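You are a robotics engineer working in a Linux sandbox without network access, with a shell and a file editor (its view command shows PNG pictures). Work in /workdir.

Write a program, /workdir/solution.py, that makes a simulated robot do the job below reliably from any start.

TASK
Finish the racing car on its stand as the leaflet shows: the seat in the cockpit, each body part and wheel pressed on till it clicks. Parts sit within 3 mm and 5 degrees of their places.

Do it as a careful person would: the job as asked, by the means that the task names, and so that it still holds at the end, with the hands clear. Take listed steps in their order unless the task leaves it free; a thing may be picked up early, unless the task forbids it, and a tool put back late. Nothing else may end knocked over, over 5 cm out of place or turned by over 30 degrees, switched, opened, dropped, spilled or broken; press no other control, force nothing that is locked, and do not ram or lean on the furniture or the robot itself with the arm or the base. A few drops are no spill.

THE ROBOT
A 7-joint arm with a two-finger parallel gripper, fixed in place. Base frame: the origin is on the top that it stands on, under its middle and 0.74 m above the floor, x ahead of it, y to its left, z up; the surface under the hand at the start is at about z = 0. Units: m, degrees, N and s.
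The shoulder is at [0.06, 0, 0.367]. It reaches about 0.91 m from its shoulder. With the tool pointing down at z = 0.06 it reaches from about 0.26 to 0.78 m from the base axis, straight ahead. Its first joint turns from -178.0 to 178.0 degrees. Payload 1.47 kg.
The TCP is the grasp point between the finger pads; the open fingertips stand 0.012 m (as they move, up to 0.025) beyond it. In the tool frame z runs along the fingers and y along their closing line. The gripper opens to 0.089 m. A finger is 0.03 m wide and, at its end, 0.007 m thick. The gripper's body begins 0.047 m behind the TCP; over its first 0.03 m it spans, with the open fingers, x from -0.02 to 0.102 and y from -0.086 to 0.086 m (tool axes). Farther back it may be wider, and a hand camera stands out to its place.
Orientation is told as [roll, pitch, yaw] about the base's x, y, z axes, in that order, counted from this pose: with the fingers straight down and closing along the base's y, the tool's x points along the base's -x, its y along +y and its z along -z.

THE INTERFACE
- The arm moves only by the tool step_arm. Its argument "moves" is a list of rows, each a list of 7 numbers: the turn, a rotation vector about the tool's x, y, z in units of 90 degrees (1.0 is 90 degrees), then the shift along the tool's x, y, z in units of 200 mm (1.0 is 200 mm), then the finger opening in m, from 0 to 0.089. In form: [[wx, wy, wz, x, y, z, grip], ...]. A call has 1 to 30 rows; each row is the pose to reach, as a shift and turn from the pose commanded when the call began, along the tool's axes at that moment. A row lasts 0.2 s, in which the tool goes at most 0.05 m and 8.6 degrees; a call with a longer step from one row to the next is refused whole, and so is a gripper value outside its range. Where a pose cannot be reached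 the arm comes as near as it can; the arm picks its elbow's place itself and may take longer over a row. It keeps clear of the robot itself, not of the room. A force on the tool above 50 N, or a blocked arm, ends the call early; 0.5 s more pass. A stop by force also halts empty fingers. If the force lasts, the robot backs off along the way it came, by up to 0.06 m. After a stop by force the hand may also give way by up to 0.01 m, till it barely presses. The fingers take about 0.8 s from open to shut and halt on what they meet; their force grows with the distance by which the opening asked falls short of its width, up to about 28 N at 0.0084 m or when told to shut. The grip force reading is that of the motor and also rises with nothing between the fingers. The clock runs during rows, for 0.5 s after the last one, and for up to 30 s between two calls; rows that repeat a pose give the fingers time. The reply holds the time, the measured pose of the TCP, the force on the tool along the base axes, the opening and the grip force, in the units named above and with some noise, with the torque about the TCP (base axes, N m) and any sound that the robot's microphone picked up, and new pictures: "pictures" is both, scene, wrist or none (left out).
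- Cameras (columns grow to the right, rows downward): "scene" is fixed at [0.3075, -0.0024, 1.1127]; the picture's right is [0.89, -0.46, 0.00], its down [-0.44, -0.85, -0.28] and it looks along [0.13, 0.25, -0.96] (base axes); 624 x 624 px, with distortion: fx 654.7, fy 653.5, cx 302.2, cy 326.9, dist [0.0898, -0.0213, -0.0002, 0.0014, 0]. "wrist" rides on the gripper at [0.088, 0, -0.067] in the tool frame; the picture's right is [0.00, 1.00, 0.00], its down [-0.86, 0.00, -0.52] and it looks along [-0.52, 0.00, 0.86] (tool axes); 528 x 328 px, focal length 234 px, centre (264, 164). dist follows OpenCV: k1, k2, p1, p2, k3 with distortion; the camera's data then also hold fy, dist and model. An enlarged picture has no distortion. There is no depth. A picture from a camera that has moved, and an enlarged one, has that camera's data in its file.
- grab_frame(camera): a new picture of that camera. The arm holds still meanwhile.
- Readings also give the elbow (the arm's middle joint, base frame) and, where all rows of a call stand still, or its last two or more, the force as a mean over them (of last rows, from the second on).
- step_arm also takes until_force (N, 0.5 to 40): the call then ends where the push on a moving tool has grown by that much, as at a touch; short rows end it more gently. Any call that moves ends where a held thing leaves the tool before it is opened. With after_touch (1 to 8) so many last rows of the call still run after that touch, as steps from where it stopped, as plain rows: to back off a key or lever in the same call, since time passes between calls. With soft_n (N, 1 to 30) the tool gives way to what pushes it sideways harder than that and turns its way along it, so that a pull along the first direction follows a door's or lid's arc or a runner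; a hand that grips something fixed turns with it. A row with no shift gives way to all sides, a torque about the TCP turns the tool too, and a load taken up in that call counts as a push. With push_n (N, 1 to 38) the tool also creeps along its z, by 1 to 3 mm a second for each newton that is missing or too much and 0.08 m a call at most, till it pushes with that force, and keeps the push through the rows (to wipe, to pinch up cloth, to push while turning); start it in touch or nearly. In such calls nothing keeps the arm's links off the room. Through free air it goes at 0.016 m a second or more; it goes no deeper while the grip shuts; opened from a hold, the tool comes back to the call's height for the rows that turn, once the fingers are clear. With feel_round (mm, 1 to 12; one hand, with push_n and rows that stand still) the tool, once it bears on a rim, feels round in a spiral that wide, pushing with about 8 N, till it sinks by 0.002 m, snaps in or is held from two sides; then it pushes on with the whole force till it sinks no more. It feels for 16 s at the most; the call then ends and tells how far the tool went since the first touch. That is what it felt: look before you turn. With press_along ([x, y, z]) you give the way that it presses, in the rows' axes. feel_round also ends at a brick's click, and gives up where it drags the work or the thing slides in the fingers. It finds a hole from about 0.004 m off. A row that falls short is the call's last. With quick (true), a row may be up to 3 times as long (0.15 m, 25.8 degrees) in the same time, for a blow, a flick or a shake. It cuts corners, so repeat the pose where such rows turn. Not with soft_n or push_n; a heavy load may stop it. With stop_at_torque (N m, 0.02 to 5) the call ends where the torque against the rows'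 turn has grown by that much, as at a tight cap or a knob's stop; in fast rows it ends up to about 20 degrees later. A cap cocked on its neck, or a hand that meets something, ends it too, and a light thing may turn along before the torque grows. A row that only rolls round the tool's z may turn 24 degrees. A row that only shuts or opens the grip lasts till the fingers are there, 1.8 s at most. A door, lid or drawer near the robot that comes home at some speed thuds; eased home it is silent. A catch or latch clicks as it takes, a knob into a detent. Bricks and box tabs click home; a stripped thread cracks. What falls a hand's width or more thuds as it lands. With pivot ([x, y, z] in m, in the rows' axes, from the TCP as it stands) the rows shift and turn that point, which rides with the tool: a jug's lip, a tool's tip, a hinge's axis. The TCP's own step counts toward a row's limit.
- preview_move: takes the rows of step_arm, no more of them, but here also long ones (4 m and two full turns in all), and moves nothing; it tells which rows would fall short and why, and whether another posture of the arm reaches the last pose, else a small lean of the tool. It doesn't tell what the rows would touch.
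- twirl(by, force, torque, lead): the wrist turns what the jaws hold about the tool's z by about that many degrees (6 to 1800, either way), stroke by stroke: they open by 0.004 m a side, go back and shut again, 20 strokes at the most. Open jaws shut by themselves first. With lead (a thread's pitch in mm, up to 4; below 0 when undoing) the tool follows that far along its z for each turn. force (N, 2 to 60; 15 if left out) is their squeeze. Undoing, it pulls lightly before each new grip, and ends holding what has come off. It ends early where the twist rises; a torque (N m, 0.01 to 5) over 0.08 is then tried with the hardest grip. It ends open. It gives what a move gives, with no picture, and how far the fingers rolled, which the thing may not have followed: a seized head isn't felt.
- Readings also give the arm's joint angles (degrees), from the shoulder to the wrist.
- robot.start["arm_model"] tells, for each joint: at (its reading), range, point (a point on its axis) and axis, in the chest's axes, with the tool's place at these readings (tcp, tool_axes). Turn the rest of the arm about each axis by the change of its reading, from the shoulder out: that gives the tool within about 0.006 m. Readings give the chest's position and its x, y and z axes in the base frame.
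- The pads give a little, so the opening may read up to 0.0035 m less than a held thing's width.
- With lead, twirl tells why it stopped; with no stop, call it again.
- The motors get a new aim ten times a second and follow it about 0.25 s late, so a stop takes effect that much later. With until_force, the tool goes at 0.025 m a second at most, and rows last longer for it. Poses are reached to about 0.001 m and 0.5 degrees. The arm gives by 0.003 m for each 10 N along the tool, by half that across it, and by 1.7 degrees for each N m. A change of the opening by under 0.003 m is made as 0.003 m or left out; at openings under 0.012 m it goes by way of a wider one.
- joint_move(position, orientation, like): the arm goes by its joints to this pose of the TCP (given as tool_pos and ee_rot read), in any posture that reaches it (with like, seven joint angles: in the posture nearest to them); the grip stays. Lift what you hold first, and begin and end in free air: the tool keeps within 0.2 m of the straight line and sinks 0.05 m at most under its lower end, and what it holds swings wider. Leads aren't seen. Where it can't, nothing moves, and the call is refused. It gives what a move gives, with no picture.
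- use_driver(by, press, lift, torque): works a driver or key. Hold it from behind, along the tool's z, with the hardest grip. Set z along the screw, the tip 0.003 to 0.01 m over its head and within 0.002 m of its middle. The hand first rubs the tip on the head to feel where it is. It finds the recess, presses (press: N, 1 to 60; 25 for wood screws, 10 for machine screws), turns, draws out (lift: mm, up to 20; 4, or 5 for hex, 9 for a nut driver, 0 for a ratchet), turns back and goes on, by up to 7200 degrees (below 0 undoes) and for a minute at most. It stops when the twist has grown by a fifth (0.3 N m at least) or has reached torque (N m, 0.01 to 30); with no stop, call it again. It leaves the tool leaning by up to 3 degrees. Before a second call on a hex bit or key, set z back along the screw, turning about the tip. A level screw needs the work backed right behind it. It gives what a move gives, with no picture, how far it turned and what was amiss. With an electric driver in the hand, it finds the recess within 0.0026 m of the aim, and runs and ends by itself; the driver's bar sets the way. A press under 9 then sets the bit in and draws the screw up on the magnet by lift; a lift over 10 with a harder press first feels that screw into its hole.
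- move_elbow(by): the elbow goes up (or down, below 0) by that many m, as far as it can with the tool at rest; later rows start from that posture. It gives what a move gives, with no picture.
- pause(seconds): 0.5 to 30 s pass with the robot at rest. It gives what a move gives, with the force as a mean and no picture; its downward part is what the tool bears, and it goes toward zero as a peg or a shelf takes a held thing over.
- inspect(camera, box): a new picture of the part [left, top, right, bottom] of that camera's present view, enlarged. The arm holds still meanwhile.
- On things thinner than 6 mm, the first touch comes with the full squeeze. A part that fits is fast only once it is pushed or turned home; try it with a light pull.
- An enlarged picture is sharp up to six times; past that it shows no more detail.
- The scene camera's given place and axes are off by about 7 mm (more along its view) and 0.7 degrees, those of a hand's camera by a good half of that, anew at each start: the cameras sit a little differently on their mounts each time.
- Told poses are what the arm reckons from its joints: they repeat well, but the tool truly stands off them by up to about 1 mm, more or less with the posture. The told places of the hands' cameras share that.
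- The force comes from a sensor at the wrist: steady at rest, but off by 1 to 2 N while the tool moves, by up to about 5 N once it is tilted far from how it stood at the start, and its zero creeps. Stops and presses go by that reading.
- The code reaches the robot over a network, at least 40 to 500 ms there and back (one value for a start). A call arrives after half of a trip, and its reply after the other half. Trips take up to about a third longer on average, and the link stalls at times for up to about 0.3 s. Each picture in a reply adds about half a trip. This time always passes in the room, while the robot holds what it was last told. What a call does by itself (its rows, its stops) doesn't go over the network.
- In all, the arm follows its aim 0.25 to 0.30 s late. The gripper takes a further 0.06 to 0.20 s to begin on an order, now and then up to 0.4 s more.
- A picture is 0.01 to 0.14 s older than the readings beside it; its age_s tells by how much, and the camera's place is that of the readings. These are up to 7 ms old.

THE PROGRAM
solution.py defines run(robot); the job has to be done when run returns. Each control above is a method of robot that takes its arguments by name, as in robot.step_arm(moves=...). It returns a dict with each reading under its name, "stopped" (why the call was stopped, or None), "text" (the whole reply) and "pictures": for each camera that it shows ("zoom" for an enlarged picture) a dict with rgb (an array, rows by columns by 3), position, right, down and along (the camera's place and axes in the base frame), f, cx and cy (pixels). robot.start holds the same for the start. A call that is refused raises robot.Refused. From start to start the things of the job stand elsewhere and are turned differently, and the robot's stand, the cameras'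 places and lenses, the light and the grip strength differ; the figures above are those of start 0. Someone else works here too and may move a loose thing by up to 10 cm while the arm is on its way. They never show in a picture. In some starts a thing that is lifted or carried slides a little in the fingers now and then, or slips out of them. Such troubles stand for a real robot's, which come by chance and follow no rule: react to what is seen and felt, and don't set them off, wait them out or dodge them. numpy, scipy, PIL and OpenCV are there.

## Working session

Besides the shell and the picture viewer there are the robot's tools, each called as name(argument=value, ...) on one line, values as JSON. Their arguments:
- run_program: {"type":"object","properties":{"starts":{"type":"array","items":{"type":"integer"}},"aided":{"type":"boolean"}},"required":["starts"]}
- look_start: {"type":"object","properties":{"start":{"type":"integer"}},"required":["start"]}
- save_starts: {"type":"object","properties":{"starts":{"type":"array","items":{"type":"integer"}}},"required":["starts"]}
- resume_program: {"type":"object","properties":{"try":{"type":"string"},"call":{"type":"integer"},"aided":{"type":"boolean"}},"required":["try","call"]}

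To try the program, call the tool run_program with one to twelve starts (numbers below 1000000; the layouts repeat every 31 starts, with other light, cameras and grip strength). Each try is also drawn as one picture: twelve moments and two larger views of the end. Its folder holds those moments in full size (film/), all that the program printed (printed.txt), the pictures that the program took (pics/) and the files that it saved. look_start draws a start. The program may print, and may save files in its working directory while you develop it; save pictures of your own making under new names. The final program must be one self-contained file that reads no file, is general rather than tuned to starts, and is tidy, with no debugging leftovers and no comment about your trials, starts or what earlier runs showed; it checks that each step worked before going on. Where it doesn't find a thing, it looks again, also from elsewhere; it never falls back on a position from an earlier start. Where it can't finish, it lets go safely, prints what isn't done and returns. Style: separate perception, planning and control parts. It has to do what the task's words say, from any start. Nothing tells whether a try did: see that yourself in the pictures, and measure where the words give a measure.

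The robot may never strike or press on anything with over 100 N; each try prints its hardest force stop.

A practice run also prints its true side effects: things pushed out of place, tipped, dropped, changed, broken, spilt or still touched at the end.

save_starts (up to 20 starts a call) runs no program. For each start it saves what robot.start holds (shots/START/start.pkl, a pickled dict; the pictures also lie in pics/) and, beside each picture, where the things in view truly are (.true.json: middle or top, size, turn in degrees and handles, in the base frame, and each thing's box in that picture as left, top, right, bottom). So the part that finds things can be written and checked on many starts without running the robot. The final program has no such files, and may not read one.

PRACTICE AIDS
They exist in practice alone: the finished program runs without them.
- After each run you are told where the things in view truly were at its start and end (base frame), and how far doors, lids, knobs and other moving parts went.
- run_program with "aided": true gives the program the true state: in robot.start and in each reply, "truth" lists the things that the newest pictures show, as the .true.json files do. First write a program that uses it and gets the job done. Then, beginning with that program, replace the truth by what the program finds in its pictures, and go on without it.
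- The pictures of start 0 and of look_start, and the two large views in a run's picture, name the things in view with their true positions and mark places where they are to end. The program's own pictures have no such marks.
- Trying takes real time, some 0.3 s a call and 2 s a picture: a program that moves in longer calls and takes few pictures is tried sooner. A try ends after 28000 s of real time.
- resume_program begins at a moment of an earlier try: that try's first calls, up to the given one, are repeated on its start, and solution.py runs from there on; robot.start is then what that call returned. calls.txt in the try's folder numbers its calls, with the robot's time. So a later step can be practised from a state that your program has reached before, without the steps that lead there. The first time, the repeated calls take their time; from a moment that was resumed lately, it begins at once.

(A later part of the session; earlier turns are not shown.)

```bash
cd /workdir; cat src/45_lookout.py src/50_routes.py src/60_arm.py
```

```text
# ======================================================================
# Perception: the hand's camera and what is known of the bench
# ======================================================================

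ANY_STUFF = ["white", "teal", "yellow", "red", "dark"]
# How far things may be from where they are thought to be: three shifts (m) and three turns (rad).
CAR_LEEWAY = [0.6 * MM] * 3 + [0.002] * 3
JUST_GRIPPED = (2 * MM, 1.5 * MM, 0.15 * MM, 0.004, 0.003, 0.04)
ASKEW = (4 * MM, 2 * MM, 4 * MM, 0.1, 0.15, 0.1)
SLID = (3 * MM, 0.3 * MM, 3 * MM, 0.01, 0.1, 0.01)


class Lookout:
    """Takes the pictures, and keeps track of the car, the leaflet and the loose parts."""

    def __init__(self, robot, arm):
        self.robot, self.arm = robot, arm
        self.first = View(robot.start["pictures"]["wrist"])
        self.camera = inverse(arm.tool) @ self.first.told
        self.mount = np.eye(4)
        self.car = self.leaflet = None
        self.loose, self.cradles = [], []
        self.to_do = list(STEPS)
        self.may_be_tipped = set()

    def look(self):
        return View(self.robot.grab_frame(camera="wrist")["pictures"]["wrist"], self.mount)

    def close_up(self, points, border):
        """An enlarged view that takes in the points with a border (m) round them."""
        seen = carry(inverse(self.arm.tool @ self.camera @ self.mount), points)
        pixels, size = self.first.pixels(seen).clip(0, self.first.size), self.first.size
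        wanted = np.ptp(pixels, axis=0) + 2 * border * self.first.f / max(seen[:, 2].mean(), 0.05)
        half = size / 2 * np.clip((wanted / size).max(), 1 / 6, 1)
        middle = ((pixels.min(0) + pixels.max(0)) / 2).clip(half, size - half)
        box = np.r_[middle - half, middle + half].round().astype(int).tolist()
        return View(self.robot.inspect(camera="wrist", box=box)["pictures"]["zoom"], self.mount)

    def view_of(self, body):
        return self.close_up(np.concatenate(body.points), 0.025)

    def tool_in(self, view):
        return view.told @ inverse(self.camera)

    def fingers_in(self, view):
        return fingers(self.tool_in(view), self.arm.opening)

    def around(self, but=None):
        return [body for body in [ROBOT_STAND, self.leaflet] + self.loose if body is not None and body is not but]

    def obstacles(self, but=None):
        """Everything beside the car that the hand has to keep off."""
        return self.around(but) + self.cradles

    def known(self, view, but=None):
        """Everything that a view is expected to show."""
        return [self.car, self.fingers_in(view)] + self.around(but)

    def calibrate(self, views):
        """Finds the camera's true place on the hand and the car's on the table, from views of the bare chassis."""
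        level = shift(*self.car.pose[:2, 3], 0) @ turn(EZ, heading(self.car.pose))
        hands = {view: self.fingers_in(view) for view in views}
        numbers, support, _ = adjust(
            CHASSIS, views, lambda numbers, view: inverse(view.told @ nudge(numbers[:6])) @ level @ nudge(numbers[6:]),
            lambda numbers, view: [(hands[view].solids, inverse(view.told @ nudge(numbers[:6])) @ hands[view].pose)],
            [0.005, 0.005, 0.008, 0.007, 0.007, 0.007, 0.01, 0.01, 0.3 * MM, 0.001, 0.001, 0.02],
            (0.016, 0.012, 0.008, 0.005, 0.003, 0.0015, 0.001))
        if support > 0.55:
            self.mount, self.car = nudge(numbers[:6]), self.car.at(level @ nudge(numbers[6:]))
            for view in views:
                view.camera = view.told @ self.mount
        return support > 0.55

    # ---- the loose parts

    def place_of(self, part):
        """The first free place on the car that takes a part like this."""
        return next(where for where in self.to_do if where.part == part.name)

    def missing(self):
        names = [where.part for where in self.to_do]
        for body in self.loose:
            names.remove(body.name)
        return names

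    def take_stock(self, view, near=None, but=None):
        """Forgets the parts that are gone from their spots, and looks closely at anything new while some are missing."""
        for body in list(self.loose):
            if body is not but and self.is_gone(body, view):
                self.loose.remove(body)
        near = self.car.middle if near is None else near
        patches = Evidence(view, self.known(view)).patches(ANY_STUFF, 0.015, 150, 12000)
        for spot, width in sorted(patches, key=lambda patch: math.dist(patch[0], near)):
            if self.missing() and self.may_hold_part(spot) and width < 0.25:
                self.examine(spot, width)

    def is_gone(self, body, view):
        """Whether a part's spot is in sight, and shows nothing like it or shows it better a little way off."""
        pixels = view.project(np.concatenate(body.points))
        if not view.holds(pixels).all():
            return False
        evidence = Evidence(view, self.known(view, but=body))
        if evidence.open[pixels[:, 1].astype(int), pixels[:, 0].astype(int)].mean() < 0.6:
            return False
        area, share, _ = evidence.judge([body], 2 * MM)[0]
        best, _, slid = evidence.judge([body], 0.03)[0]
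        return share < 0.1 or (best > 1.3 * area + 60 and slid.off(body) > 6 * MM)

    def may_hold_part(self, spot):
        across, along, _ = carry(inverse(self.car.pose), spot)
        return abs(across) < 0.5 and -0.5 < along < 0.36 and within_reach(spot, 0.92)

    def lying(self, names):
        """The ways in which these parts may be lying."""
        return [body for name in sorted(set(names))
                for body in (resting(name) + propped(name) if name in self.may_be_tipped else resting(name)[:1])]

    def examine(self, spot, width):
        """Takes a close-up of a patch and notes the parts that it is made of."""
        half = max(width / 2, 0.03)
        close = self.close_up(spot + half * np.array([EX, -EX, EY, -EY]), 0.02)
        for _ in range(3):
            left = [(patch, size) for patch, size in Evidence(close, self.known(close)).patches(ANY_STUFF, 0.015, 120, 12000)
                    if math.dist(patch, spot) < half]
            if not left or not self.missing():
                return
            body, _ = recognise(close, *max(left, key=lambda patch: patch[1]), self.lying(self.missing()), self.known(close))
            if body is None:
                return
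            self.loose.append(body)

    def note_cradles(self):
        """Marks the cradles that the wheels stand in."""
        self.cradles = [Body("cradle", CRADLE, shift(*body.middle[:2], 0) @ turn(EZ, heading(body.pose)))
                        for body in self.loose if is_wheel(body)]

    def refine(self, part):
        """The loose part as a close-up from near by shows it, or None where it isn't there."""
        view = self.view_of(part)
        known = self.known(view, but=part)
        body, support = fit(part, [view], known, leeway(part), (0.005, 0.003, 0.0015, 0.001))
        if support < 0.65:
            other, its_support = recognise(view, part.middle, 0.0, self.lying([part.name]), known)
            body, support = (other, its_support) if its_support > support + 0.1 else (body, support)
        share = max([share for _, share, _ in Evidence(view, known).judge([body], 0)], default=0.0)
        self.loose.remove(part)
        if support < 0.4 or support + share / 2 < 0.62:
            return None
        self.loose.append(facing_right(body, view) if is_wheel(body) else body)
        return self.loose[-1]

    # ---- parts in the hand and on the car

    def fit_load(self, view, load, spreads, reach):
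        """A part in the fingers fitted to a view, in the tool's axes, with the share of its outline that shows."""
        tool = self.tool_in(view)
        body, support = fit(load.at(tool @ load.pose), [view], self.known(view), spreads,
                            (reach, reach / 2, 0.0015, 0.001), tool)
        return in_hand(body, tool), support

    def load_taken(self, load):
        """A part as it has settled between the fingers that just shut on it; None if that doesn't show."""
        view = self.view_of(load.at(self.arm.tool @ load.pose))
        fits = (self.fit_load(view, load, *leave) for leave in ((JUST_GRIPPED, 3 * MM), (ASKEW, 6 * MM)))
        return next((body for body, support in fits if support > 0.5), None)

    def load_in(self, view, load):
        """A carried part as a view shows it, whether it has slid in the fingers or not; None if it doesn't show."""
        seen, support = self.fit_load(view, load, JUST_GRIPPED, 2 * MM)
        if support > 0.6 and agree(seen.pose, load.pose, 0.6 * MM, 1.0):
            return load
        slides = itertools.product(np.arange(-12, 13, 6) * MM, (-6 * MM, 0, 6 * MM), range(-24, 25, 12))
        guesses = [load.at(shift(x, 0, z) @ turn(EY, angle) @ load.pose) for x, z, angle in slides]
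        fits = [(seen, support)] + [self.fit_load(view, guess, SLID, 4 * MM) for guess in guesses]
        seen, support = max(fits, key=lambda found: found[1] - np.dot(apart(found[0].pose, load.pose), (8, 0.008)))
        return seen if support > 0.45 else None

    def car_seen_in(self, view, part):
        """The car as it appears from where the arm stands now, with a part before it."""
        car, support = fit(self.car, [view], [self.fingers_in(view), part] + self.around(), CAR_LEEWAY, (0.002, 0.001, 0.001))
        return car if support > 0.4 else self.car

    def part_on_car(self, where):
        """The part as it is seen at its place, and whether it sits as it should; None where it isn't seen there."""
        expected = Body(where.part, SHAPES[where.part], self.car.pose @ where.pose)
        view = self.view_of(expected)
        car = self.car_seen_in(view, expected)
        expected = expected.at(car.pose @ where.pose)
        spreads = [2 * MM, 0.7 * MM, 0.7 * MM] if is_wheel(expected) else [0.7 * MM, 0.7 * MM, 2 * MM]
        body, support = fit(expected, [view], [self.fingers_in(view), car] + self.around(), spreads + [0.03] * 3,
                            (0.005, 0.003, 0.0015, 0.001), car.pose)
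        body = spun_towards(body, EZ) if is_wheel(body) else body
        if where.part == "seat":
            within, beside = Evidence(view, []).colour_round(expected, "yellow")
            return (expected, True) if within > 250 and beside < 70 else (None, False)
        return (body, agree(expected.pose, body.pose, 3 * MM, 5)) if support > 0.45 else (None, False)

    def note_mounted(self, where):
        added = [Solid(solid.stuff, carry(where.pose, solid.points) / MM, solid.plain) for solid in SHAPES[where.part]]
        self.car = Body("car", self.car.solids + added, self.car.pose)
        self.to_do = [other for other in self.to_do if other is not where]


# ======================================================================
# Planning: tool poses and the ways between them
# ======================================================================

POINTING_DOWN = pose(np.diag([-1.0, 1.0, -1.0]))
SHOULDER = np.array([0.06, 0.0, 0.367])
WRIST_REACH = 0.642
JOINT_MARGINS = np.array([3, 3, 3, 2, 3, 3, 12])
TRAVEL_HEIGHT, LOOKOUT_HEIGHT = 0.16, 0.42
OVER_PARTS, WHEEL_LIFT = 0.06, (AXLE_HEIGHT - 21) * MM


def tool_pose(position, angles):
    roll, pitch, yaw = angles
    return shift(position) @ turn(EZ, yaw) @ turn(EY, pitch) @ turn(EX, roll) @ POINTING_DOWN


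def tool_angles(tool):
    axes = tool @ POINTING_DOWN
    return np.degrees([math.atan2(axes[2, 1], axes[2, 2]), -math.asin(axes[2, 0]), math.atan2(axes[1, 0], axes[0, 0])])


def bearing(point):
    return math.degrees(math.atan2(point[1] - SHOULDER[1], point[0] - SHOULDER[0]))


def from_polar(azimuth, radius, height, twist, lean_side=0.0, lean_in=0.0):
    """A tool pose as the arm sees it. The last joint runs from end to end as the twist goes from 0 to 360."""
    lean = pose(rotation(np.radians([lean_side, lean_in, 0.0])))
    return (shift(*SHOULDER[:2], 0) @ turn(EZ, azimuth) @ shift(radius, 0, height) @ lean @ turn(EZ, -twist)
            @ POINTING_DOWN)


def to_polar(tool):
    azimuth = bearing(tool[:3, 3])
    axes = turn(EZ, -azimuth) @ tool @ POINTING_DOWN
    hinge, degrees = hinge_between(EZ, axes[:3, 2])
    lean = hinge * math.radians(degrees)
    twist = -heading(rotation(-lean) @ axes[:3, :3]) % 360
    return np.array([azimuth, math.dist(tool[:2, 3], SHOULDER[:2]), tool[2, 3], twist, *np.degrees(lean[:2])])


class Joints:
    """The arm's chain of joints, from the model that the robot gives."""

    def __init__(self, start):
        model = start["arm_model"]
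        chest = pose(np.transpose(start["chest axes"]), start["chest position"])
        self.readings, self.limits = np.array(model["at"]), np.array(model["range"])
        self.points, self.axes = carry(chest, model["point"]), np.array(model["axis"]) @ chest[:3, :3].T
        self.tool = chest @ pose(np.transpose(model["tool_axes"]), model["tcp"])

    def chain(self, angles):
        """The tool's pose, and a point on each joint's axis with that axis."""
        link, points, axes = np.eye(4), [], []
        for point, axis, change in zip(self.points, self.axes, np.radians(angles - self.readings)):
            points.append(carry(link, point))
            axes.append(link[:3, :3] @ axis)
            spin = rotation(axis * change)
            link = link @ pose(spin, point - spin @ point)
        return link @ self.tool, np.array(points), np.array(axes)

    def solve(self, tool):
        """Joint angles for a tool pose, with the elbow up and well inside every range; None if there are none."""
        azimuth, radius, _, twist, _, _ = to_polar(tool)
        angles = np.array([azimuth, 110 * radius - 40, 0, 205 - 190 * radius, 0, 35, twist - 180])
        for attempt in range(25):
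            reached, points, axes = self.chain(angles)
            miss = np.r_[tool[:3, 3] - reached[:3, 3], 0.3 * rotation_vector(tool @ inverse(reached))]
            if np.linalg.norm(miss) < 0.5 * MM and attempt > 3:
                inside = (angles > self.limits[:, 0] + JOINT_MARGINS) & (angles < self.limits[:, 1] - JOINT_MARGINS)
                return angles if inside.all() and math.dist(points[4], SHOULDER) < WRIST_REACH else None
            rates = np.r_[np.cross(axes, reached[:3, 3] - points).T, 0.3 * axes.T]
            undo = rates.T @ np.linalg.inv(rates @ rates.T + 1e-4 * np.eye(6))
            settle = -np.radians(angles) * [0, 0, 0.5, 0, 0.1, 0, 0] * (attempt < 12)
            change = undo @ (miss - rates @ settle) + settle
            angles = angles + np.degrees(change) * min(1.0, 0.4 / np.abs(change).max())
        return None


def line(start, goal, stride=0.045, sweep=8.0):
    """Poses along the straight way, without the first."""
    distance, angle = apart(start, goal)
    count = max(1, math.ceil(distance / stride), math.ceil(angle / sweep))
    step = inverse(start) @ goal
    six = np.r_[step[:3, 3], rotation_vector(step)]
    return [start @ nudge(six * k / count) for k in range(1, count + 1)]


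def arc(start, goal, stride):
    """Poses along the way round the robot between two polar poses, without the first."""
    fine = [from_polar(*spot) for spot in np.linspace(start, goal, 13)]
    steps = np.array([apart(a, b) for a, b in zip(fine, fine[1:])])
    count = math.ceil(12 * (steps.max(0) / [stride, 7.8]).max())
    return [from_polar(*spot) for spot in np.linspace(start, goal, count + 1)[1:]]


def room(poses, opening, load, obstacles, enough):
    """The least gap that the hand and its load (a body in the tool's axes) keep along the poses."""
    for tool in poses:
        enough = hand(tool, opening).gap(obstacles, enough)
        if load is not None:
            enough = load.at(tool @ load.pose).gap(obstacles, enough)
        if enough < 0:
            break
    return enough


def high_enough(lows):
    """Whether the hand's solids at these heights stay off the table: the fingertips by a hair, the rest by more."""
    return (lows.min(0) > 0.5 * MM) & (np.delete(lows, FINGER_ENDS, axis=0).min(0) > 6 * MM)


def over_table(tool, opening):
    return high_enough(hand(tool, opening).lows[:, 2])


def carrying_height(load, tools):
    """The least height for the TCP on the way with a load.

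    Parts pass over whatever may lie loose on the table. Wheels come last, when the table is bare, and go at the
    height of their axles, for the farther one falls the faster it rolls off."""
    hang = max(tool[2, 3] - load.at(tool @ load.pose).low[2] for tool in tools)
    return hang + (WHEEL_LIFT if is_wheel(load) else OVER_PARTS)


def route(start, goal, opening, load, obstacles):
    """Poses from one polar pose up, round the robot and down to another, as low as leaves room; None if none does."""
    def raised(spot, height, nearest=0.0, farthest=1.0, aside=0):
        return np.r_[spot[0] + aside, np.clip(spot[1], nearest, farthest), max(spot[2], height), spot[3:]]

    heights, stride = [TRAVEL_HEIGHT, 0.22, 0.28, 0.36], 0.044
    if load is not None:
        lowest = carrying_height(load, [from_polar(*start), from_polar(*goal)])
        heights = [*np.arange(lowest, TRAVEL_HEIGHT, 0.02), *np.maximum(heights, lowest)]
        stride = 0.012 if is_wheel(load) else 0.02
    near = np.abs(start - goal)[[0, 3]].max() < 25
    for margin, aside, height in itertools.product((0.012, 0.004), (0, -12, 12), heights):
        first, last = (raised(spot, min(height, max(TRAVEL_HEIGHT, heights[0]))) for spot in (start, goal))
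        ways = [[first, last]] if near else []
        ways += [[first, *(raised(spot, height, 0.3, farthest, aside) for spot in (start, goal)), last]
                 for farthest in (0.66, 0.5, 0.42, 0.34) if height < 0.3 or farthest < 0.45]
        for way in ways:
            middle = [tool for a, b in zip(way, way[1:]) for tool in arc(a, b, stride)]
            if room([from_polar(*first)] + middle, opening, load, obstacles, margin) >= margin:
                return arc(start, first, stride) + middle + arc(last, goal, stride)
    return None


# ======================================================================
# Control: the arm
# ======================================================================

class Trouble(Exception):
    """A move or a check that did not come out as planned."""


class NoWay(Trouble):
    """A move that can't be made, and so wasn't begun."""


class Arm:
    """Moves the tool through poses in the base frame, and keeps track of the pose last commanded."""

    def __init__(self, robot):
        self.robot = robot
        self.grip, self.squeezing, self.clicks = FULL_OPENING, False, 0
        self.read(robot.start)

    def read(self, reply, aim=None):
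        self.tool = tool_pose(reply["tool_pos"], reply["ee_rot"])
        self.joints = np.array(reply["joint angles"], float)
        self.opening = reply["gripper_width"]
        self.stopped = bool(reply["stopped"]) or "out of reach" in reply["text"]
        self.dropped = "left the tool" in (reply["stopped"] or "")
        self.clicks += any(line.startswith("heard") and ("snap" in line or "click" in line)
                           for line in reply["text"].splitlines())
        self.aim = self.tool if aim is None or self.stopped else aim

    def polar(self):
        """The present polar pose, its twist counted as the last joint stands."""
        spot = to_polar(self.aim)
        joint = self.joints[6] + 180
        spot[3] = joint + wrap(spot[3] - joint)
        return spot

    def wrist_flipped(self):
        return self.joints[5] < 0 or abs(self.joints[4]) > 115

    def rows(self, poses):
        rows, last = [], np.zeros(3)
        for goal in poses:
            step = inverse(self.aim) @ goal
            vector = rotation_vector(step)
            if vector @ last < -1:
                vector *= 1 - 2 * math.pi / np.linalg.norm(vector)
            rows.append([*(vector / (math.pi / 2)).tolist(), *(step[:3, 3] / 0.2).tolist(), float(self.grip)])
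            last = vector
        return rows

    def step(self, poses, **options):
        try:
            self.read(self.robot.step_arm(moves=self.rows(poses), **options), poses[-1])
        except self.robot.Refused as refusal:
            raise Trouble(f"a move was refused ({refusal})") from None
        if self.dropped and self.squeezing:
            raise Trouble("it slipped out of the fingers")

    def settle(self):
        """Gives the arm time to catch up, then counts on from where it stands if it still is off its aim."""
        if not agree(self.aim, self.tool, 1.5 * MM, 1.0):
            self.step([self.aim] * 2)
        if not agree(self.aim, self.tool, 1.5 * MM, 1.0):
            self.aim = self.tool

    def follow(self, poses, **options):
        """Runs through the poses; tells whether it came to their end."""
        for first in range(0, len(poses), 24):
            self.step(poses[first:first + 24], **options)
            if self.stopped:
                return False
        self.settle()
        return not poses or agree(poses[-1], self.tool, 6 * MM, 2.5)

    def go(self, goal, speed=0.1, **options):
        return self.follow(line(self.aim, goal, 0.2 * speed), **options)

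    def go_by(self, offset, speed=0.1, **options):
        return self.go(shift(offset) @ self.aim, speed, **options)

    def push(self, direction, force, reach=0.03):
        """Creeps along a direction till the tool meets that force and lets up; tells whether it met it."""
        self.step([shift(direction * reach * k / 30) @ self.aim for k in range(1, 31)], until_force=force)
        return self.stopped

    def feel(self, direction, width):
        """Feels round in a spiral so many mm wide while pushing lightly, till what is held sinks in."""
        self.step([self.aim] * 30, push_n=9.0, feel_round=width, press_along=(self.aim[:3, :3].T @ direction).tolist())
        self.aim = self.tool

    def set_grip(self, opening):
        self.grip, self.squeezing = min(opening, FULL_OPENING), False
        self.step([self.aim] * 2)

    def squeeze(self, width):
        """Grips with the full force; tells whether something that wide is between the fingers.

        They are not told to shut, for their tips would then swing down onto the table if they missed."""
        self.set_grip(width - 14 * MM if width > 26 * MM else 0.0)
        self.step([self.aim] * 3)
        self.squeezing = True
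        return -6 * MM < self.opening - width < 3 * MM

    def swing(self, goal, angles):
        """Goes to a pose by the joints, into the posture nearest to the angles; tells whether it could."""
        try:
            self.read(self.robot.joint_move(position=goal[:3, 3].tolist(), orientation=tool_angles(goal).tolist(),
                                            like=angles.tolist()), goal)
        except self.robot.Refused:
            return False
        self.settle()
        return not self.stopped

    def raise_elbow(self):
        with contextlib.suppress(self.robot.Refused):
            self.read(self.robot.move_elbow(by=0.3), self.aim)

    def can_follow(self, poses):
        some = poses[::-1][::len(poses) // 30 + 1][::-1]
        try:
            return not some or "fall short" not in self.robot.preview_move(moves=self.rows(some))["text"]
        except self.robot.Refused:
            return False
```

```bash
cd /workdir; cat src/30_edges.py src/40_search.py
```

```text
# ======================================================================
# Perception: colours, outlines and fitting a shape to pictures
# ======================================================================

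TINTS = {
    "wood": (0.00, 0.00, 0.00),
    "white": (0.15, -0.12, 0.19),
    "teal": (-0.25, -0.85, 0.20),
    "yellow": (-0.25, 0.15, -0.80),
    "red": (-1.10, 0.74, 0.00),
    "dark": (-1.00, -0.10, 0.19),
    "brown": (-0.86, 0.05, 0.08),
    "steel": (-0.12, -0.08, 0.14),
    "gold": (-0.70, 0.25, -0.45),
}
TINT_SPREAD = np.array([0.45, 0.10, 0.10])
# Upright teal faces mirror the wood and keep only so small a part of their tint.
TEAL_GAIN = 3.0
STUFFS = list(TINTS)
TINT_TABLE = np.array([TINTS[stuff] for stuff in STUFFS])


def tints_of(rgb):
    """Brightness, redness and blueness on a log scale, counted from those of the table's wood."""
    red, green, blue = np.moveaxis(np.log(cv2.GaussianBlur(rgb, (0, 0), 0.7) + 15.0), -1, 0)
    colours = np.stack([green, red - green, blue - green], -1)
    wooden = (red - blue > 0.31) & (red - blue < 0.8) & (green > 4.6)
    wood = np.median(colours[wooden], 0) if wooden.mean() > 0.03 else (5.2, 0.15, -0.28)
    return (colours - wood).astype(np.float32)


class View:
    """A picture with its camera. The mount is the camera's true pose in its told pose."""

    def __init__(self, picture, mount=np.eye(4)):
        self.rgb = picture["rgb"].astype(np.float32)
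        self.f, self.centre = picture["f"], np.array([picture["cx"], picture["cy"]])
        self.size = np.array(self.rgb.shape[1::-1])
        axes = np.column_stack([picture["right"], picture["down"], picture["along"]])
        left, _, right = np.linalg.svd(axes)
        self.told = pose(left @ right, picture["position"])
        self.camera = self.told @ mount
        self.tints = tints_of(self.rgb)

    def pixels(self, seen):
        """Where points in the camera's axes fall in the picture."""
        return seen[..., :2] / np.maximum(seen[..., 2:], 1e-3) * self.f + self.centre

    def project(self, points):
        return self.pixels(carry(inverse(self.camera), points))

    def grain(self, point):
        """The width of a pixel at a point."""
        return max(carry(inverse(self.camera), point)[2], 0.02) / self.f

    def rays(self, pixels):
        """Directions through pixels, in the camera's axes, with a depth of one."""
        return np.c_[(pixels - self.centre) / self.f, np.ones(len(pixels))]

    def onto_level(self, pixels, height):
        rays = self.rays(pixels) @ self.camera[:3, :3].T
        runs = (height - self.camera[2, 3]) / np.minimum(rays[:, 2:], -1e-3)
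        return self.camera[:3, 3] + rays * runs

    def holds(self, pixels, margin=0):
        return ((pixels > margin) & (pixels < self.size - margin)).all(-1)

    def sample(self, layer, pixels):
        grid = (pixels - 0.5).astype(np.float32)
        return cv2.remap(layer, grid[..., 0], grid[..., 1], cv2.INTER_LINEAR, borderMode=cv2.BORDER_REPLICATE)


def first_hits(rays, bodies):
    """Depth, stuff and body number of what each camera ray meets first; bodies are (solids, pose in the camera)."""
    depth, stuff, owner = np.full(len(rays), np.inf), np.zeros(len(rays), int), np.full(len(rays), -1)
    units = rays / np.linalg.norm(rays, axis=1, keepdims=True)
    for number, (solids, seen) in enumerate(bodies):
        eye, local = inverse(seen)[:3, 3], rays @ seen[:3, :3]
        middles = carry(seen, [solid.middle for solid in solids])
        misses = (middles ** 2).sum(1)[:, None] - (middles @ units.T).clip(0) ** 2
        for solid, miss in zip(solids, misses):
            near = np.flatnonzero(miss < solid.radius ** 2)
            if len(near):
                runs = solid.hit(eye, local[near])
                first = runs < depth[near]
                chosen = near[first]
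                depth[chosen], stuff[chosen], owner[chosen] = runs[first], STUFFS.index(solid.stuff), number
    return depth, stuff, owner


class Outline:
    """Points on the visible borders between a shape's stuffs and what lies beside them."""

    def __init__(self, view, solids, seen, others, spacing):
        points, normals, stuffs = [np.zeros((0, 3))], [np.zeros((0, 2))], []
        for solid in solids:
            ahead = carry(seen, solid.points)
            if solid.plain or ahead[:, 2].min() < 0.01:
                continue
            flat = view.pixels(ahead)
            ring = cv2.convexHull(flat.astype(np.float32), returnPoints=False).ravel()
            follow = np.roll(ring, -1)
            sides = flat[follow] - flat[ring]
            lengths = np.linalg.norm(sides, axis=1) + 1e-9
            ends = np.cumsum(lengths)
            stops = np.arange(spacing / 2, ends[-1], spacing)
            side = np.searchsorted(ends, stops)
            share = 1 - (ends[side] - stops) / lengths[side]
            first, second = solid.points[ring[side]], solid.points[follow[side]]
            points.append(first + share[:, None] * (second - first))
            normals.append(sides[side, ::-1] * [1, -1] / lengths[side, None])
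            stuffs += [STUFFS.index(solid.stuff)] * len(side)
        self.points, self.normals = np.concatenate(points), np.concatenate(normals)
        self.inner = self.outer = np.array(stuffs, int)
        self.pixels = view.pixels(carry(seen, self.points))
        self.keep(view.holds(self.pixels, 3))
        rays = view.rays(np.r_[self.pixels - self.normals, self.pixels + 2 * self.normals])
        depth, stuff, owner = (part.reshape(2, -1) for part in first_hits(rays, [(solids, seen)] + others))
        own_depth = carry(seen, self.points)[:, 2]
        self.outer = stuff[1]
        self.keep((owner[0] == 0) & (stuff[0] == self.inner) & (stuff[1] != self.inner)
                  & (depth[1] > own_depth - 3 * MM - 4 * own_depth / view.f))

    def keep(self, chosen):
        for name in ("points", "normals", "pixels", "inner", "outer"):
            setattr(self, name, getattr(self, name)[chosen])

    def match(self, view, reach):
        """Looks across the outline for the change of stuff; sets each point's offset (px) and strength."""
        self.offsets = self.strengths = np.zeros(len(self.points))
        if not len(self.points):
            return self
        reach = int(math.ceil(reach))
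        span = int(np.clip(reach // 3, 3, 8))
        steps = np.arange(-reach - span, reach + span) + 0.5
        lines = self.pixels[:, None] + self.normals[:, None] * steps[:, None]
        along = self.normals[:, None, ::-1] * [1, -1]
        tints, rgb = (sum(view.sample(layer, lines + k * along) for k in (-1.2, 0, 1.2)) / 3
                      for layer in (view.tints, view.rgb))
        change = TINT_TABLE[self.inner] - TINT_TABLE[self.outer]
        weights = change / TINT_SPREAD ** 2
        weights /= (weights * change).sum(1, keepdims=True)
        weights[self.inner == STUFFS.index("teal")] *= TEAL_GAIN
        inside = ((tints - TINT_TABLE[self.outer][:, None]) * weights[:, None]).sum(2).clip(-0.3, 1.2)
        sums = np.c_[np.zeros(len(inside)), np.cumsum(inside, 1)]
        at = np.arange(span, span + 2 * reach + 1)
        falls = sum((2 * sums[:, at] - sums[:, at - k] - sums[:, at + k]) / k for k in (2, span)) / 2
        best = (falls * (1 - 0.4 * np.linspace(-1, 1, len(at)) ** 2)).argmax(1)
        rows = np.arange(len(best))
        window = rgb[rows[:, None], at[best][:, None] + np.arange(-3, 3)]
        slopes = (np.diff(window, axis=1) * (window[:, -1:] - window[:, :1])).sum(2).clip(1e-6) ** 2
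        self.offsets = best - reach + slopes @ np.arange(-2, 3) / slopes.sum(1)
        self.strengths = (falls[rows, best] / 0.6).clip(0, 1) * view.holds(lines[rows, at[best]], 3)
        return self


def adjust(solids, views, place, others, spreads, reaches):
    """Finds the numbers for which place(numbers, view) lays the shape on its edges in every view.

    The spreads tell how far each number may be from zero, the reaches how far (m) each round looks for
    edges. Also returns the share of the outline that lies on an edge, and how uncertain each number is."""
    numbers, probes = np.zeros(len(spreads)), np.eye(len(spreads)) * 1e-6
    prior = np.diag(1 / np.square(spreads))
    for reach in reaches:
        slopes, misses, weights, slack = [], [], [], []
        for view in views:
            seen = place(numbers, view)
            grain = max(seen[2, 3], 0.02) / view.f
            spacing = np.clip(max(1.5 * MM, reach / 2) / grain, 2.5, 14)
            outline = Outline(view, solids, seen, others(numbers, view), spacing).match(view, max(2.5, reach / grain))
            moved = np.array([view.pixels(carry(place(numbers + probe, view), outline.points)) for probe in probes])
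            slopes.append(((moved - outline.pixels) * outline.normals).sum(2).T * grain / 1e-6)
            misses.append(outline.offsets * grain)
            weights.append(outline.strengths ** 2)
            slack.append(np.full(len(outline.points), max(0.3 * MM, 0.5 * grain, reach / 5)))
        slopes, misses, weights, slack = map(np.concatenate, (slopes, misses, weights, slack))
        step = np.zeros(len(spreads))
        for softness in (4, 3, 2, 1, 1, 1):
            trust = weights / (1 + ((misses - slopes @ step) / (softness * slack)) ** 2) / (2 * slack) ** 2
            firmness = slopes.T @ (slopes * trust[:, None]) + prior
            step = np.linalg.solve(firmness, slopes.T @ (trust * misses) - prior @ numbers)
        numbers = numbers + step
    on_edge = (weights > 0.12) & (np.abs(misses - slopes @ step) < 2 * slack)
    return numbers, on_edge.sum() / max(len(on_edge), 15), np.sqrt(np.diag(np.linalg.inv(firmness)))


def fit(body, views, others, spreads, reaches, frame=np.eye(4)):
    """Moves a body onto its edges. The six spreads hold for shifts and turns along the frame's axes."""
    hinge = pose(frame[:3, :3], body.middle)

    def placed(numbers):
        return hinge @ nudge(numbers) @ inverse(hinge) @ body.pose

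    near = {view: [(other.solids, inverse(view.camera) @ other.pose) for other in others] for view in views}
    numbers, support, _ = adjust(body.solids, views, lambda numbers, view: inverse(view.camera) @ placed(numbers),
                                 lambda _, view: near[view], spreads, reaches)
    return body.at(placed(numbers)), support


# ======================================================================
# Perception: finding things by their colours
# ======================================================================

# Rows: the stuff expected. Columns: the stuff seen (wood, white, teal, yellow, red, dark).
AGREEMENT = np.array([[0.0, -0.4, -0.7, -0.7, -0.7, -0.4],
                      [-0.5, 1.0, -1.0, -1.0, -1.0, 0.0],
                      [-1.0, -0.2, 1.0, -1.0, -1.0, 0.1],
                      [-0.6, -1.0, -1.0, 1.0, -1.0, -0.3],
                      [-0.3, -1.0, -1.0, -1.0, 1.0, 0.1],
                      [-0.7, 0.0, -0.7, -0.5, -0.5, 1.0],
                      [0.0, 0.0, -1.0, -1.0, -0.5, 0.3],
                      [0.0, 0.3, -1.0, -1.0, -1.0, 0.3],
                      [0.3, 0.0, -1.0, 1.0, 0.6, 0.4]], np.float32)
UNPAINTED = 255


def ramp(values, low, high):
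    return ((values - low) / (high - low)).clip(0, 1)


def colour_shares(view):
    """For each pixel, how much it looks like wood, white, teal, yellow, red and dark stuff; blue is none of them."""
    brightness, redness, blueness = np.moveaxis(view.tints, -1, 0)
    greyness = blueness - redness
    wooden = ((np.abs(greyness - 0.05) < 0.17) & (brightness > -0.3)).astype(np.float32)
    window = (int(0.08 * view.f / max(view.camera[2, 3], 0.1)) + 1,) * 2
    glare = cv2.blur(greyness * wooden, window) / (cv2.blur(wooden, window) + 0.05)
    teal, red = ramp(-redness, 0.25, 0.45), ramp(redness, 0.3, 0.5)
    yellow = ramp(-blueness, 0.25, 0.45) * (1 - red) * (1 - teal)
    plain = 1 - teal - red - yellow
    grey, dim = ramp(greyness - glare.clip(0), 0.08, 0.19), ramp(-brightness, 0.2, 0.55)
    white, dark = plain * grey * (1 - dim), plain * np.maximum(grey * dim, ramp(-brightness, 0.8, 1.2))
    return np.dstack([plain - white - dark, white, teal, yellow, red, dark]) * ramp(-blueness, -0.55, -0.42)[..., None]


def silhouettes(view, body):
    """Outline in the picture and stuff of each of a body's solids, the farthest first."""
    into_view = inverse(view.camera)
    ahead = [(carry(into_view, points), solid) for points, solid in zip(body.points, body.solids)]
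    ahead.sort(key=lambda piece: -np.linalg.norm(piece[0].mean(0)))
    return [(cv2.convexHull(view.pixels(points * [1, 1, 0] + points.clip(0.02) * EZ).astype(np.float32))[:, 0],
             STUFFS.index(solid.stuff)) for points, solid in ahead if points[:, 2].max() > 0.03]


def paint(canvas, shapes):
    for outline, stuff in shapes:
        cv2.fillConvexPoly(canvas, ((outline - 0.5) * 8).round().astype(np.int32), stuff, shift=3)
    return canvas


def grown(mask, pixels):
    side = 2 * max(1, round(pixels)) + 1
    return cv2.dilate(mask.astype(np.uint8), cv2.getStructuringElement(cv2.MORPH_ELLIPSE, (side, side))) > 0


class Evidence:
    """What a view shows beside the bodies that are already accounted for."""

    def __init__(self, view, known):
        self.view, self.shares = view, colour_shares(view)
        self.open = np.ones(view.size[::-1], bool)
        for body in known:
            self.open &= self.unexplained(body)

    def area_of(self, body, stuff=None):
        """The pixels that a body, or its pieces of one stuff, may cover."""
        shapes = [(ring, 1) for ring, kind in silhouettes(self.view, body) if stuff in (None, STUFFS[kind])]
        return grown(paint(np.zeros(self.open.shape, np.uint8), shapes), min(1 + 1.5 * MM / self.view.grain(body.middle), 6))

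    def showing(self, stuff):
        return self.shares[..., STUFFS.index(stuff)] > 0.6

    def unexplained(self, body):
        """The pixels beside a body, and those before it with a bright colour that it doesn't have there."""
        strange = [self.showing(stuff) & ~self.area_of(body, stuff) for stuff in ("white", "teal", "yellow")
                   if not all(solid.plain for solid in body.solids)]
        return np.any([~self.area_of(body), *strange], axis=0)

    def patches(self, stuffs, height, least, most):
        """Middle and width (m) of each patch of these stuffs whose area (square mm) lies in the range."""
        mask = (self.shares[..., [STUFFS.index(stuff) for stuff in stuffs]].sum(2) > 0.6) & self.open
        _, _, boxes, middles = cv2.connectedComponentsWithStats(mask.astype(np.uint8))
        found = []
        for box, spot in zip(boxes[1:], self.view.onto_level(middles[1:] + 0.5, height)):
            grain = self.view.grain(spot)
            if least < box[4] * (grain / MM) ** 2 < most:
                found.append((spot, max(box[2:4]) * grain))
        return found

    def colour_round(self, body, stuff):
        """The area (square mm) that shows a stuff within a body's outline, and that close beside it."""
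        grain, within = self.view.grain(body.middle), self.area_of(body)
        beside = (cv2.distanceTransform((~within).astype(np.uint8), cv2.DIST_L2, 3) < 0.012 / grain) & ~within
        return [(self.showing(stuff) & area).sum() * (grain / MM) ** 2 for area in (within, beside)]

    def judge(self, bodies, slack):
        """Slides each body by up to the slack (m) to where the colours agree with it best.

        Gives for each the area (square mm) that speaks for it, that area's share of what should show, and the body."""
        view, grain = self.view, self.view.grain(bodies[0].middle)
        cell = max(1, int(1.3 * MM / grain))
        free, rim = round(slack / grain / cell), 2 + round(3 * MM / grain / cell)
        drawn = [silhouettes(view, body) for body in bodies]
        if not all(drawn):
            return []
        spread = np.concatenate([outline for shapes in drawn for outline, _ in shapes]).clip(-view.size, 2 * view.size)
        corner = np.floor(spread.min(0)).astype(int) - rim * cell
        size = (np.ptp(spread, axis=0) / cell).astype(int) + 2 * rim + 2
        crop = np.c_[np.eye(2), free * cell - corner]
        layers = np.dstack([self.shares, np.ones(self.open.shape, np.float32)]) * self.open[..., None]
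        layers = cv2.warpAffine(layers, crop, tuple((size + 2 * free) * cell), flags=cv2.INTER_NEAREST)
        layers = layers.reshape(-1, cell, size[0] + 2 * free, cell, 7).mean((1, 3))
        speaks = np.moveaxis(layers[..., :6] @ AGREEMENT.T, -1, 0).copy()
        verdicts = []
        for body, shapes in zip(bodies, drawn):
            stuffs = paint(np.full(size[::-1], UNPAINTED, np.uint8), [((ring - corner) / cell, k) for ring, k in shapes])
            inside = stuffs != UNPAINTED
            stuffs[grown(inside, rim) & ~grown(inside, 1)] = 0
            scores = sum(cv2.matchTemplate(speaks[k], (stuffs == k).astype(np.float32), cv2.TM_CCORR)
                         for k in {0} | {k for _, k in shapes})
            _, score, _, (column, row) = cv2.minMaxLoc(scores)
            shown = layers[row:row + size[1], column:column + size[0], 6][inside].sum()
            pixel = view.project(body.middle)[None] + (np.array([column, row]) - free) * cell
            slid = shift(view.onto_level(pixel, body.middle[2])[0] - body.middle) @ body.pose
            verdicts.append((score * (grain * cell / MM) ** 2, score / max(shown, 0.35 * inside.sum(), 1), body.at(slid)))
        return sorted(verdicts, key=lambda verdict: -verdict[0])


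def leeway(body):
    """How far a part on the table may be from a first guess: three shifts and three turns."""
    if not lies_flat(body):
        return 15 * MM, 15 * MM, 15 * MM, 0.3, 0.3, 0.3
    if not is_upright(body):
        return 15 * MM, 15 * MM, 1 * MM, 0.06, 0.06, 0.3
    return 15 * MM, 15 * MM, (1.2 if is_wheel(body) else 0.4) * MM, 0.004, 0.004, 0.3


def turned_about(body, spot, anchor, step):
    """The body at every so many degrees, with its anchor point over the spot."""
    return [body.at(shift(*spot[:2], 0) @ turn(EZ, angle) @ shift(*-anchor[:2], 0) @ body.pose)
            for angle in range(0, 360, step)]


def find_chassis(view, known):
    """The bare chassis, found from the teal cockpit in its dark frame, or None."""
    evidence, bare = Evidence(view, known), Body("chassis", CHASSIS)
    cockpit = np.array([0, -16.7, 50]) * MM
    guesses = [verdict for spot, _ in evidence.patches(["teal"], cockpit[2], 600, 3500) if within_reach(spot, 0.85)
               for verdict in evidence.judge(turned_about(bare, spot, cockpit, 6), 12 * MM)[:1]]
    for area, share, body in sorted(guesses, key=lambda verdict: -verdict[0])[:3]:
        if area > 3000 and share > 0.3:
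            body, support = fit(body, [view], known, (0.02, 0.02, 3 * MM, 0.01, 0.01, 0.1), (0.010, 0.006, 0.003))
            if support > 0.5:
                return body
    return None


def within_reach(spot, radius):
    return np.hypot(spot[0], spot[1]) < radius


def find_leaflet(views, hands, car):
    """The leaflet that stands behind the car: paper above its foot, wood before and beside it."""
    foot, rise, steps = np.linspace(-0.2, 0.2, 21), np.linspace(0.01, 0.06, 8), (2 * MM, 7 * MM)
    paper = [(x, 0.532 * z, z) for x in foot for z in (*steps, 0.02)]
    paper += [(side * (0.21 - step), 0.532 * z, z) for side in (-1, 1) for step in steps for z in rise]
    wood = [(x, -y, 0) for x in foot for y in (*steps, 0.02)]
    wood += [(side * (0.21 + step), 0.532 * z, z) for side in (-1, 1) for step in steps for z in rise]
    signs = np.r_[np.ones(len(paper)), -np.ones(len(wood))]
    layers = []
    for view, holder in zip(views, hands):
        evidence = Evidence(view, [car, holder, ROBOT_STAND])
        layer = (evidence.shares[..., 1] - evidence.shares[..., 0]) * evidence.open
        layers.append(np.pad(layer[1:-1, 1:-1], 1))
    best = car.pose @ shift(0, 0.19, 0)
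    for across, along, step, angles in ((0.3, 0.11, 0.006, np.arange(-14, 15, 2)), (0.01, 0.01, MM, np.arange(-2, 2.1, 0.4))):
        offsets = np.array(list(itertools.product(np.arange(-across, across, step), np.arange(-along, along, step), [0.0])))
        found = []
        for angle in angles:
            points = carry(best, carry(turn(EZ, angle), paper + wood) + offsets[:, None])
            scores = sum(view.sample(layer, view.project(points)) @ signs for view, layer in zip(views, layers))
            found.append((scores.max(), best @ shift(offsets[scores.argmax()]) @ turn(EZ, angle)))
        score, best = max(found, key=lambda entry: entry[0])
    return Body("leaflet", LEAFLET, best) if score > 0.3 * len(signs) else None


def facing_right(wheel, view):
    """The wheel, turned about if the view shows that its gold hub is on the other side."""
    eye = carry(inverse(wheel.pose), view.camera[:3, 3])
    hub = wheel.solids[-1].points * [np.sign(eye[0]), 1, 1]
    pixels = view.project(carry(wheel.pose, [hub * [1, k, k] for k in np.linspace(0.3, 0.9, 7)]))
    if abs(eye[0] - hub[0, 0]) < 0.25 * np.linalg.norm(eye) or not view.holds(pixels).all():
        return wheel
    _, redness, blueness = np.moveaxis(view.sample(view.tints, pixels), -1, 0)
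    golden = (redness - blueness > 0.2).mean() > 0.25
    return wheel if golden == (eye[0] > 0) else wheel.at(wheel.pose @ turn(EZ, 180))


def could_lie(body, flat, known):
    """Whether a part on the table is clear of the other things, or one that isn't is propped on them."""
    gap = body.gap(known, 0.01)
    return body.low[2] > -4 * MM and (gap > -3 * MM if flat else -8 * MM < gap < 6 * MM)


def recognise(view, spot, width, candidates, known):
    """Which of the candidate bodies lies at a patch, fitted to the view, and its outline's support; None if none does."""
    evidence = Evidence(view, known)
    guesses = []
    for body in candidates:
        reach = max(width, np.linalg.norm((body.high - body.low)[:2])) / 2
        over = view.onto_level(view.project(spot)[None], body.middle[2])[0]
        guesses += evidence.judge(turned_about(body, over, body.middle, 15), min(reach, 0.06))
    finalists = {True: [], False: []}
    for _, share, body in sorted(guesses, key=lambda verdict: -verdict[0]):
        if share > 0.15 and sum(map(len, finalists.values())) < 16:
            alike = finalists[bool(lies_flat(body))]
            if len(alike) < 8 and not any(other.name == body.name and apart(other.pose, body.pose)[1] < 40 for other in alike):
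                alike.append(body)
    verdicts = []
    for flat, reaches in ((True, (0.007, 0.004, 0.002, 0.001)), (False, (0.010, 0.007, 0.005, 0.003, 0.002, 0.001))):
        for body, support in (fit(guess, [view], known, leeway(guess), reaches) for guess in finalists[flat]):
            verdicts += [(area * (1 + support + 0.1 * flat), body, support) for area, share, _ in evidence.judge([body], 0)
                         if share > 0.4 and support > 0.4 and could_lie(body, flat, known)]
    if not verdicts:
        return None, 0.0
    _, best, support = max(verdicts, key=lambda verdict: verdict[0])
    return facing_right(best, view) if is_wheel(best) else best, support
```

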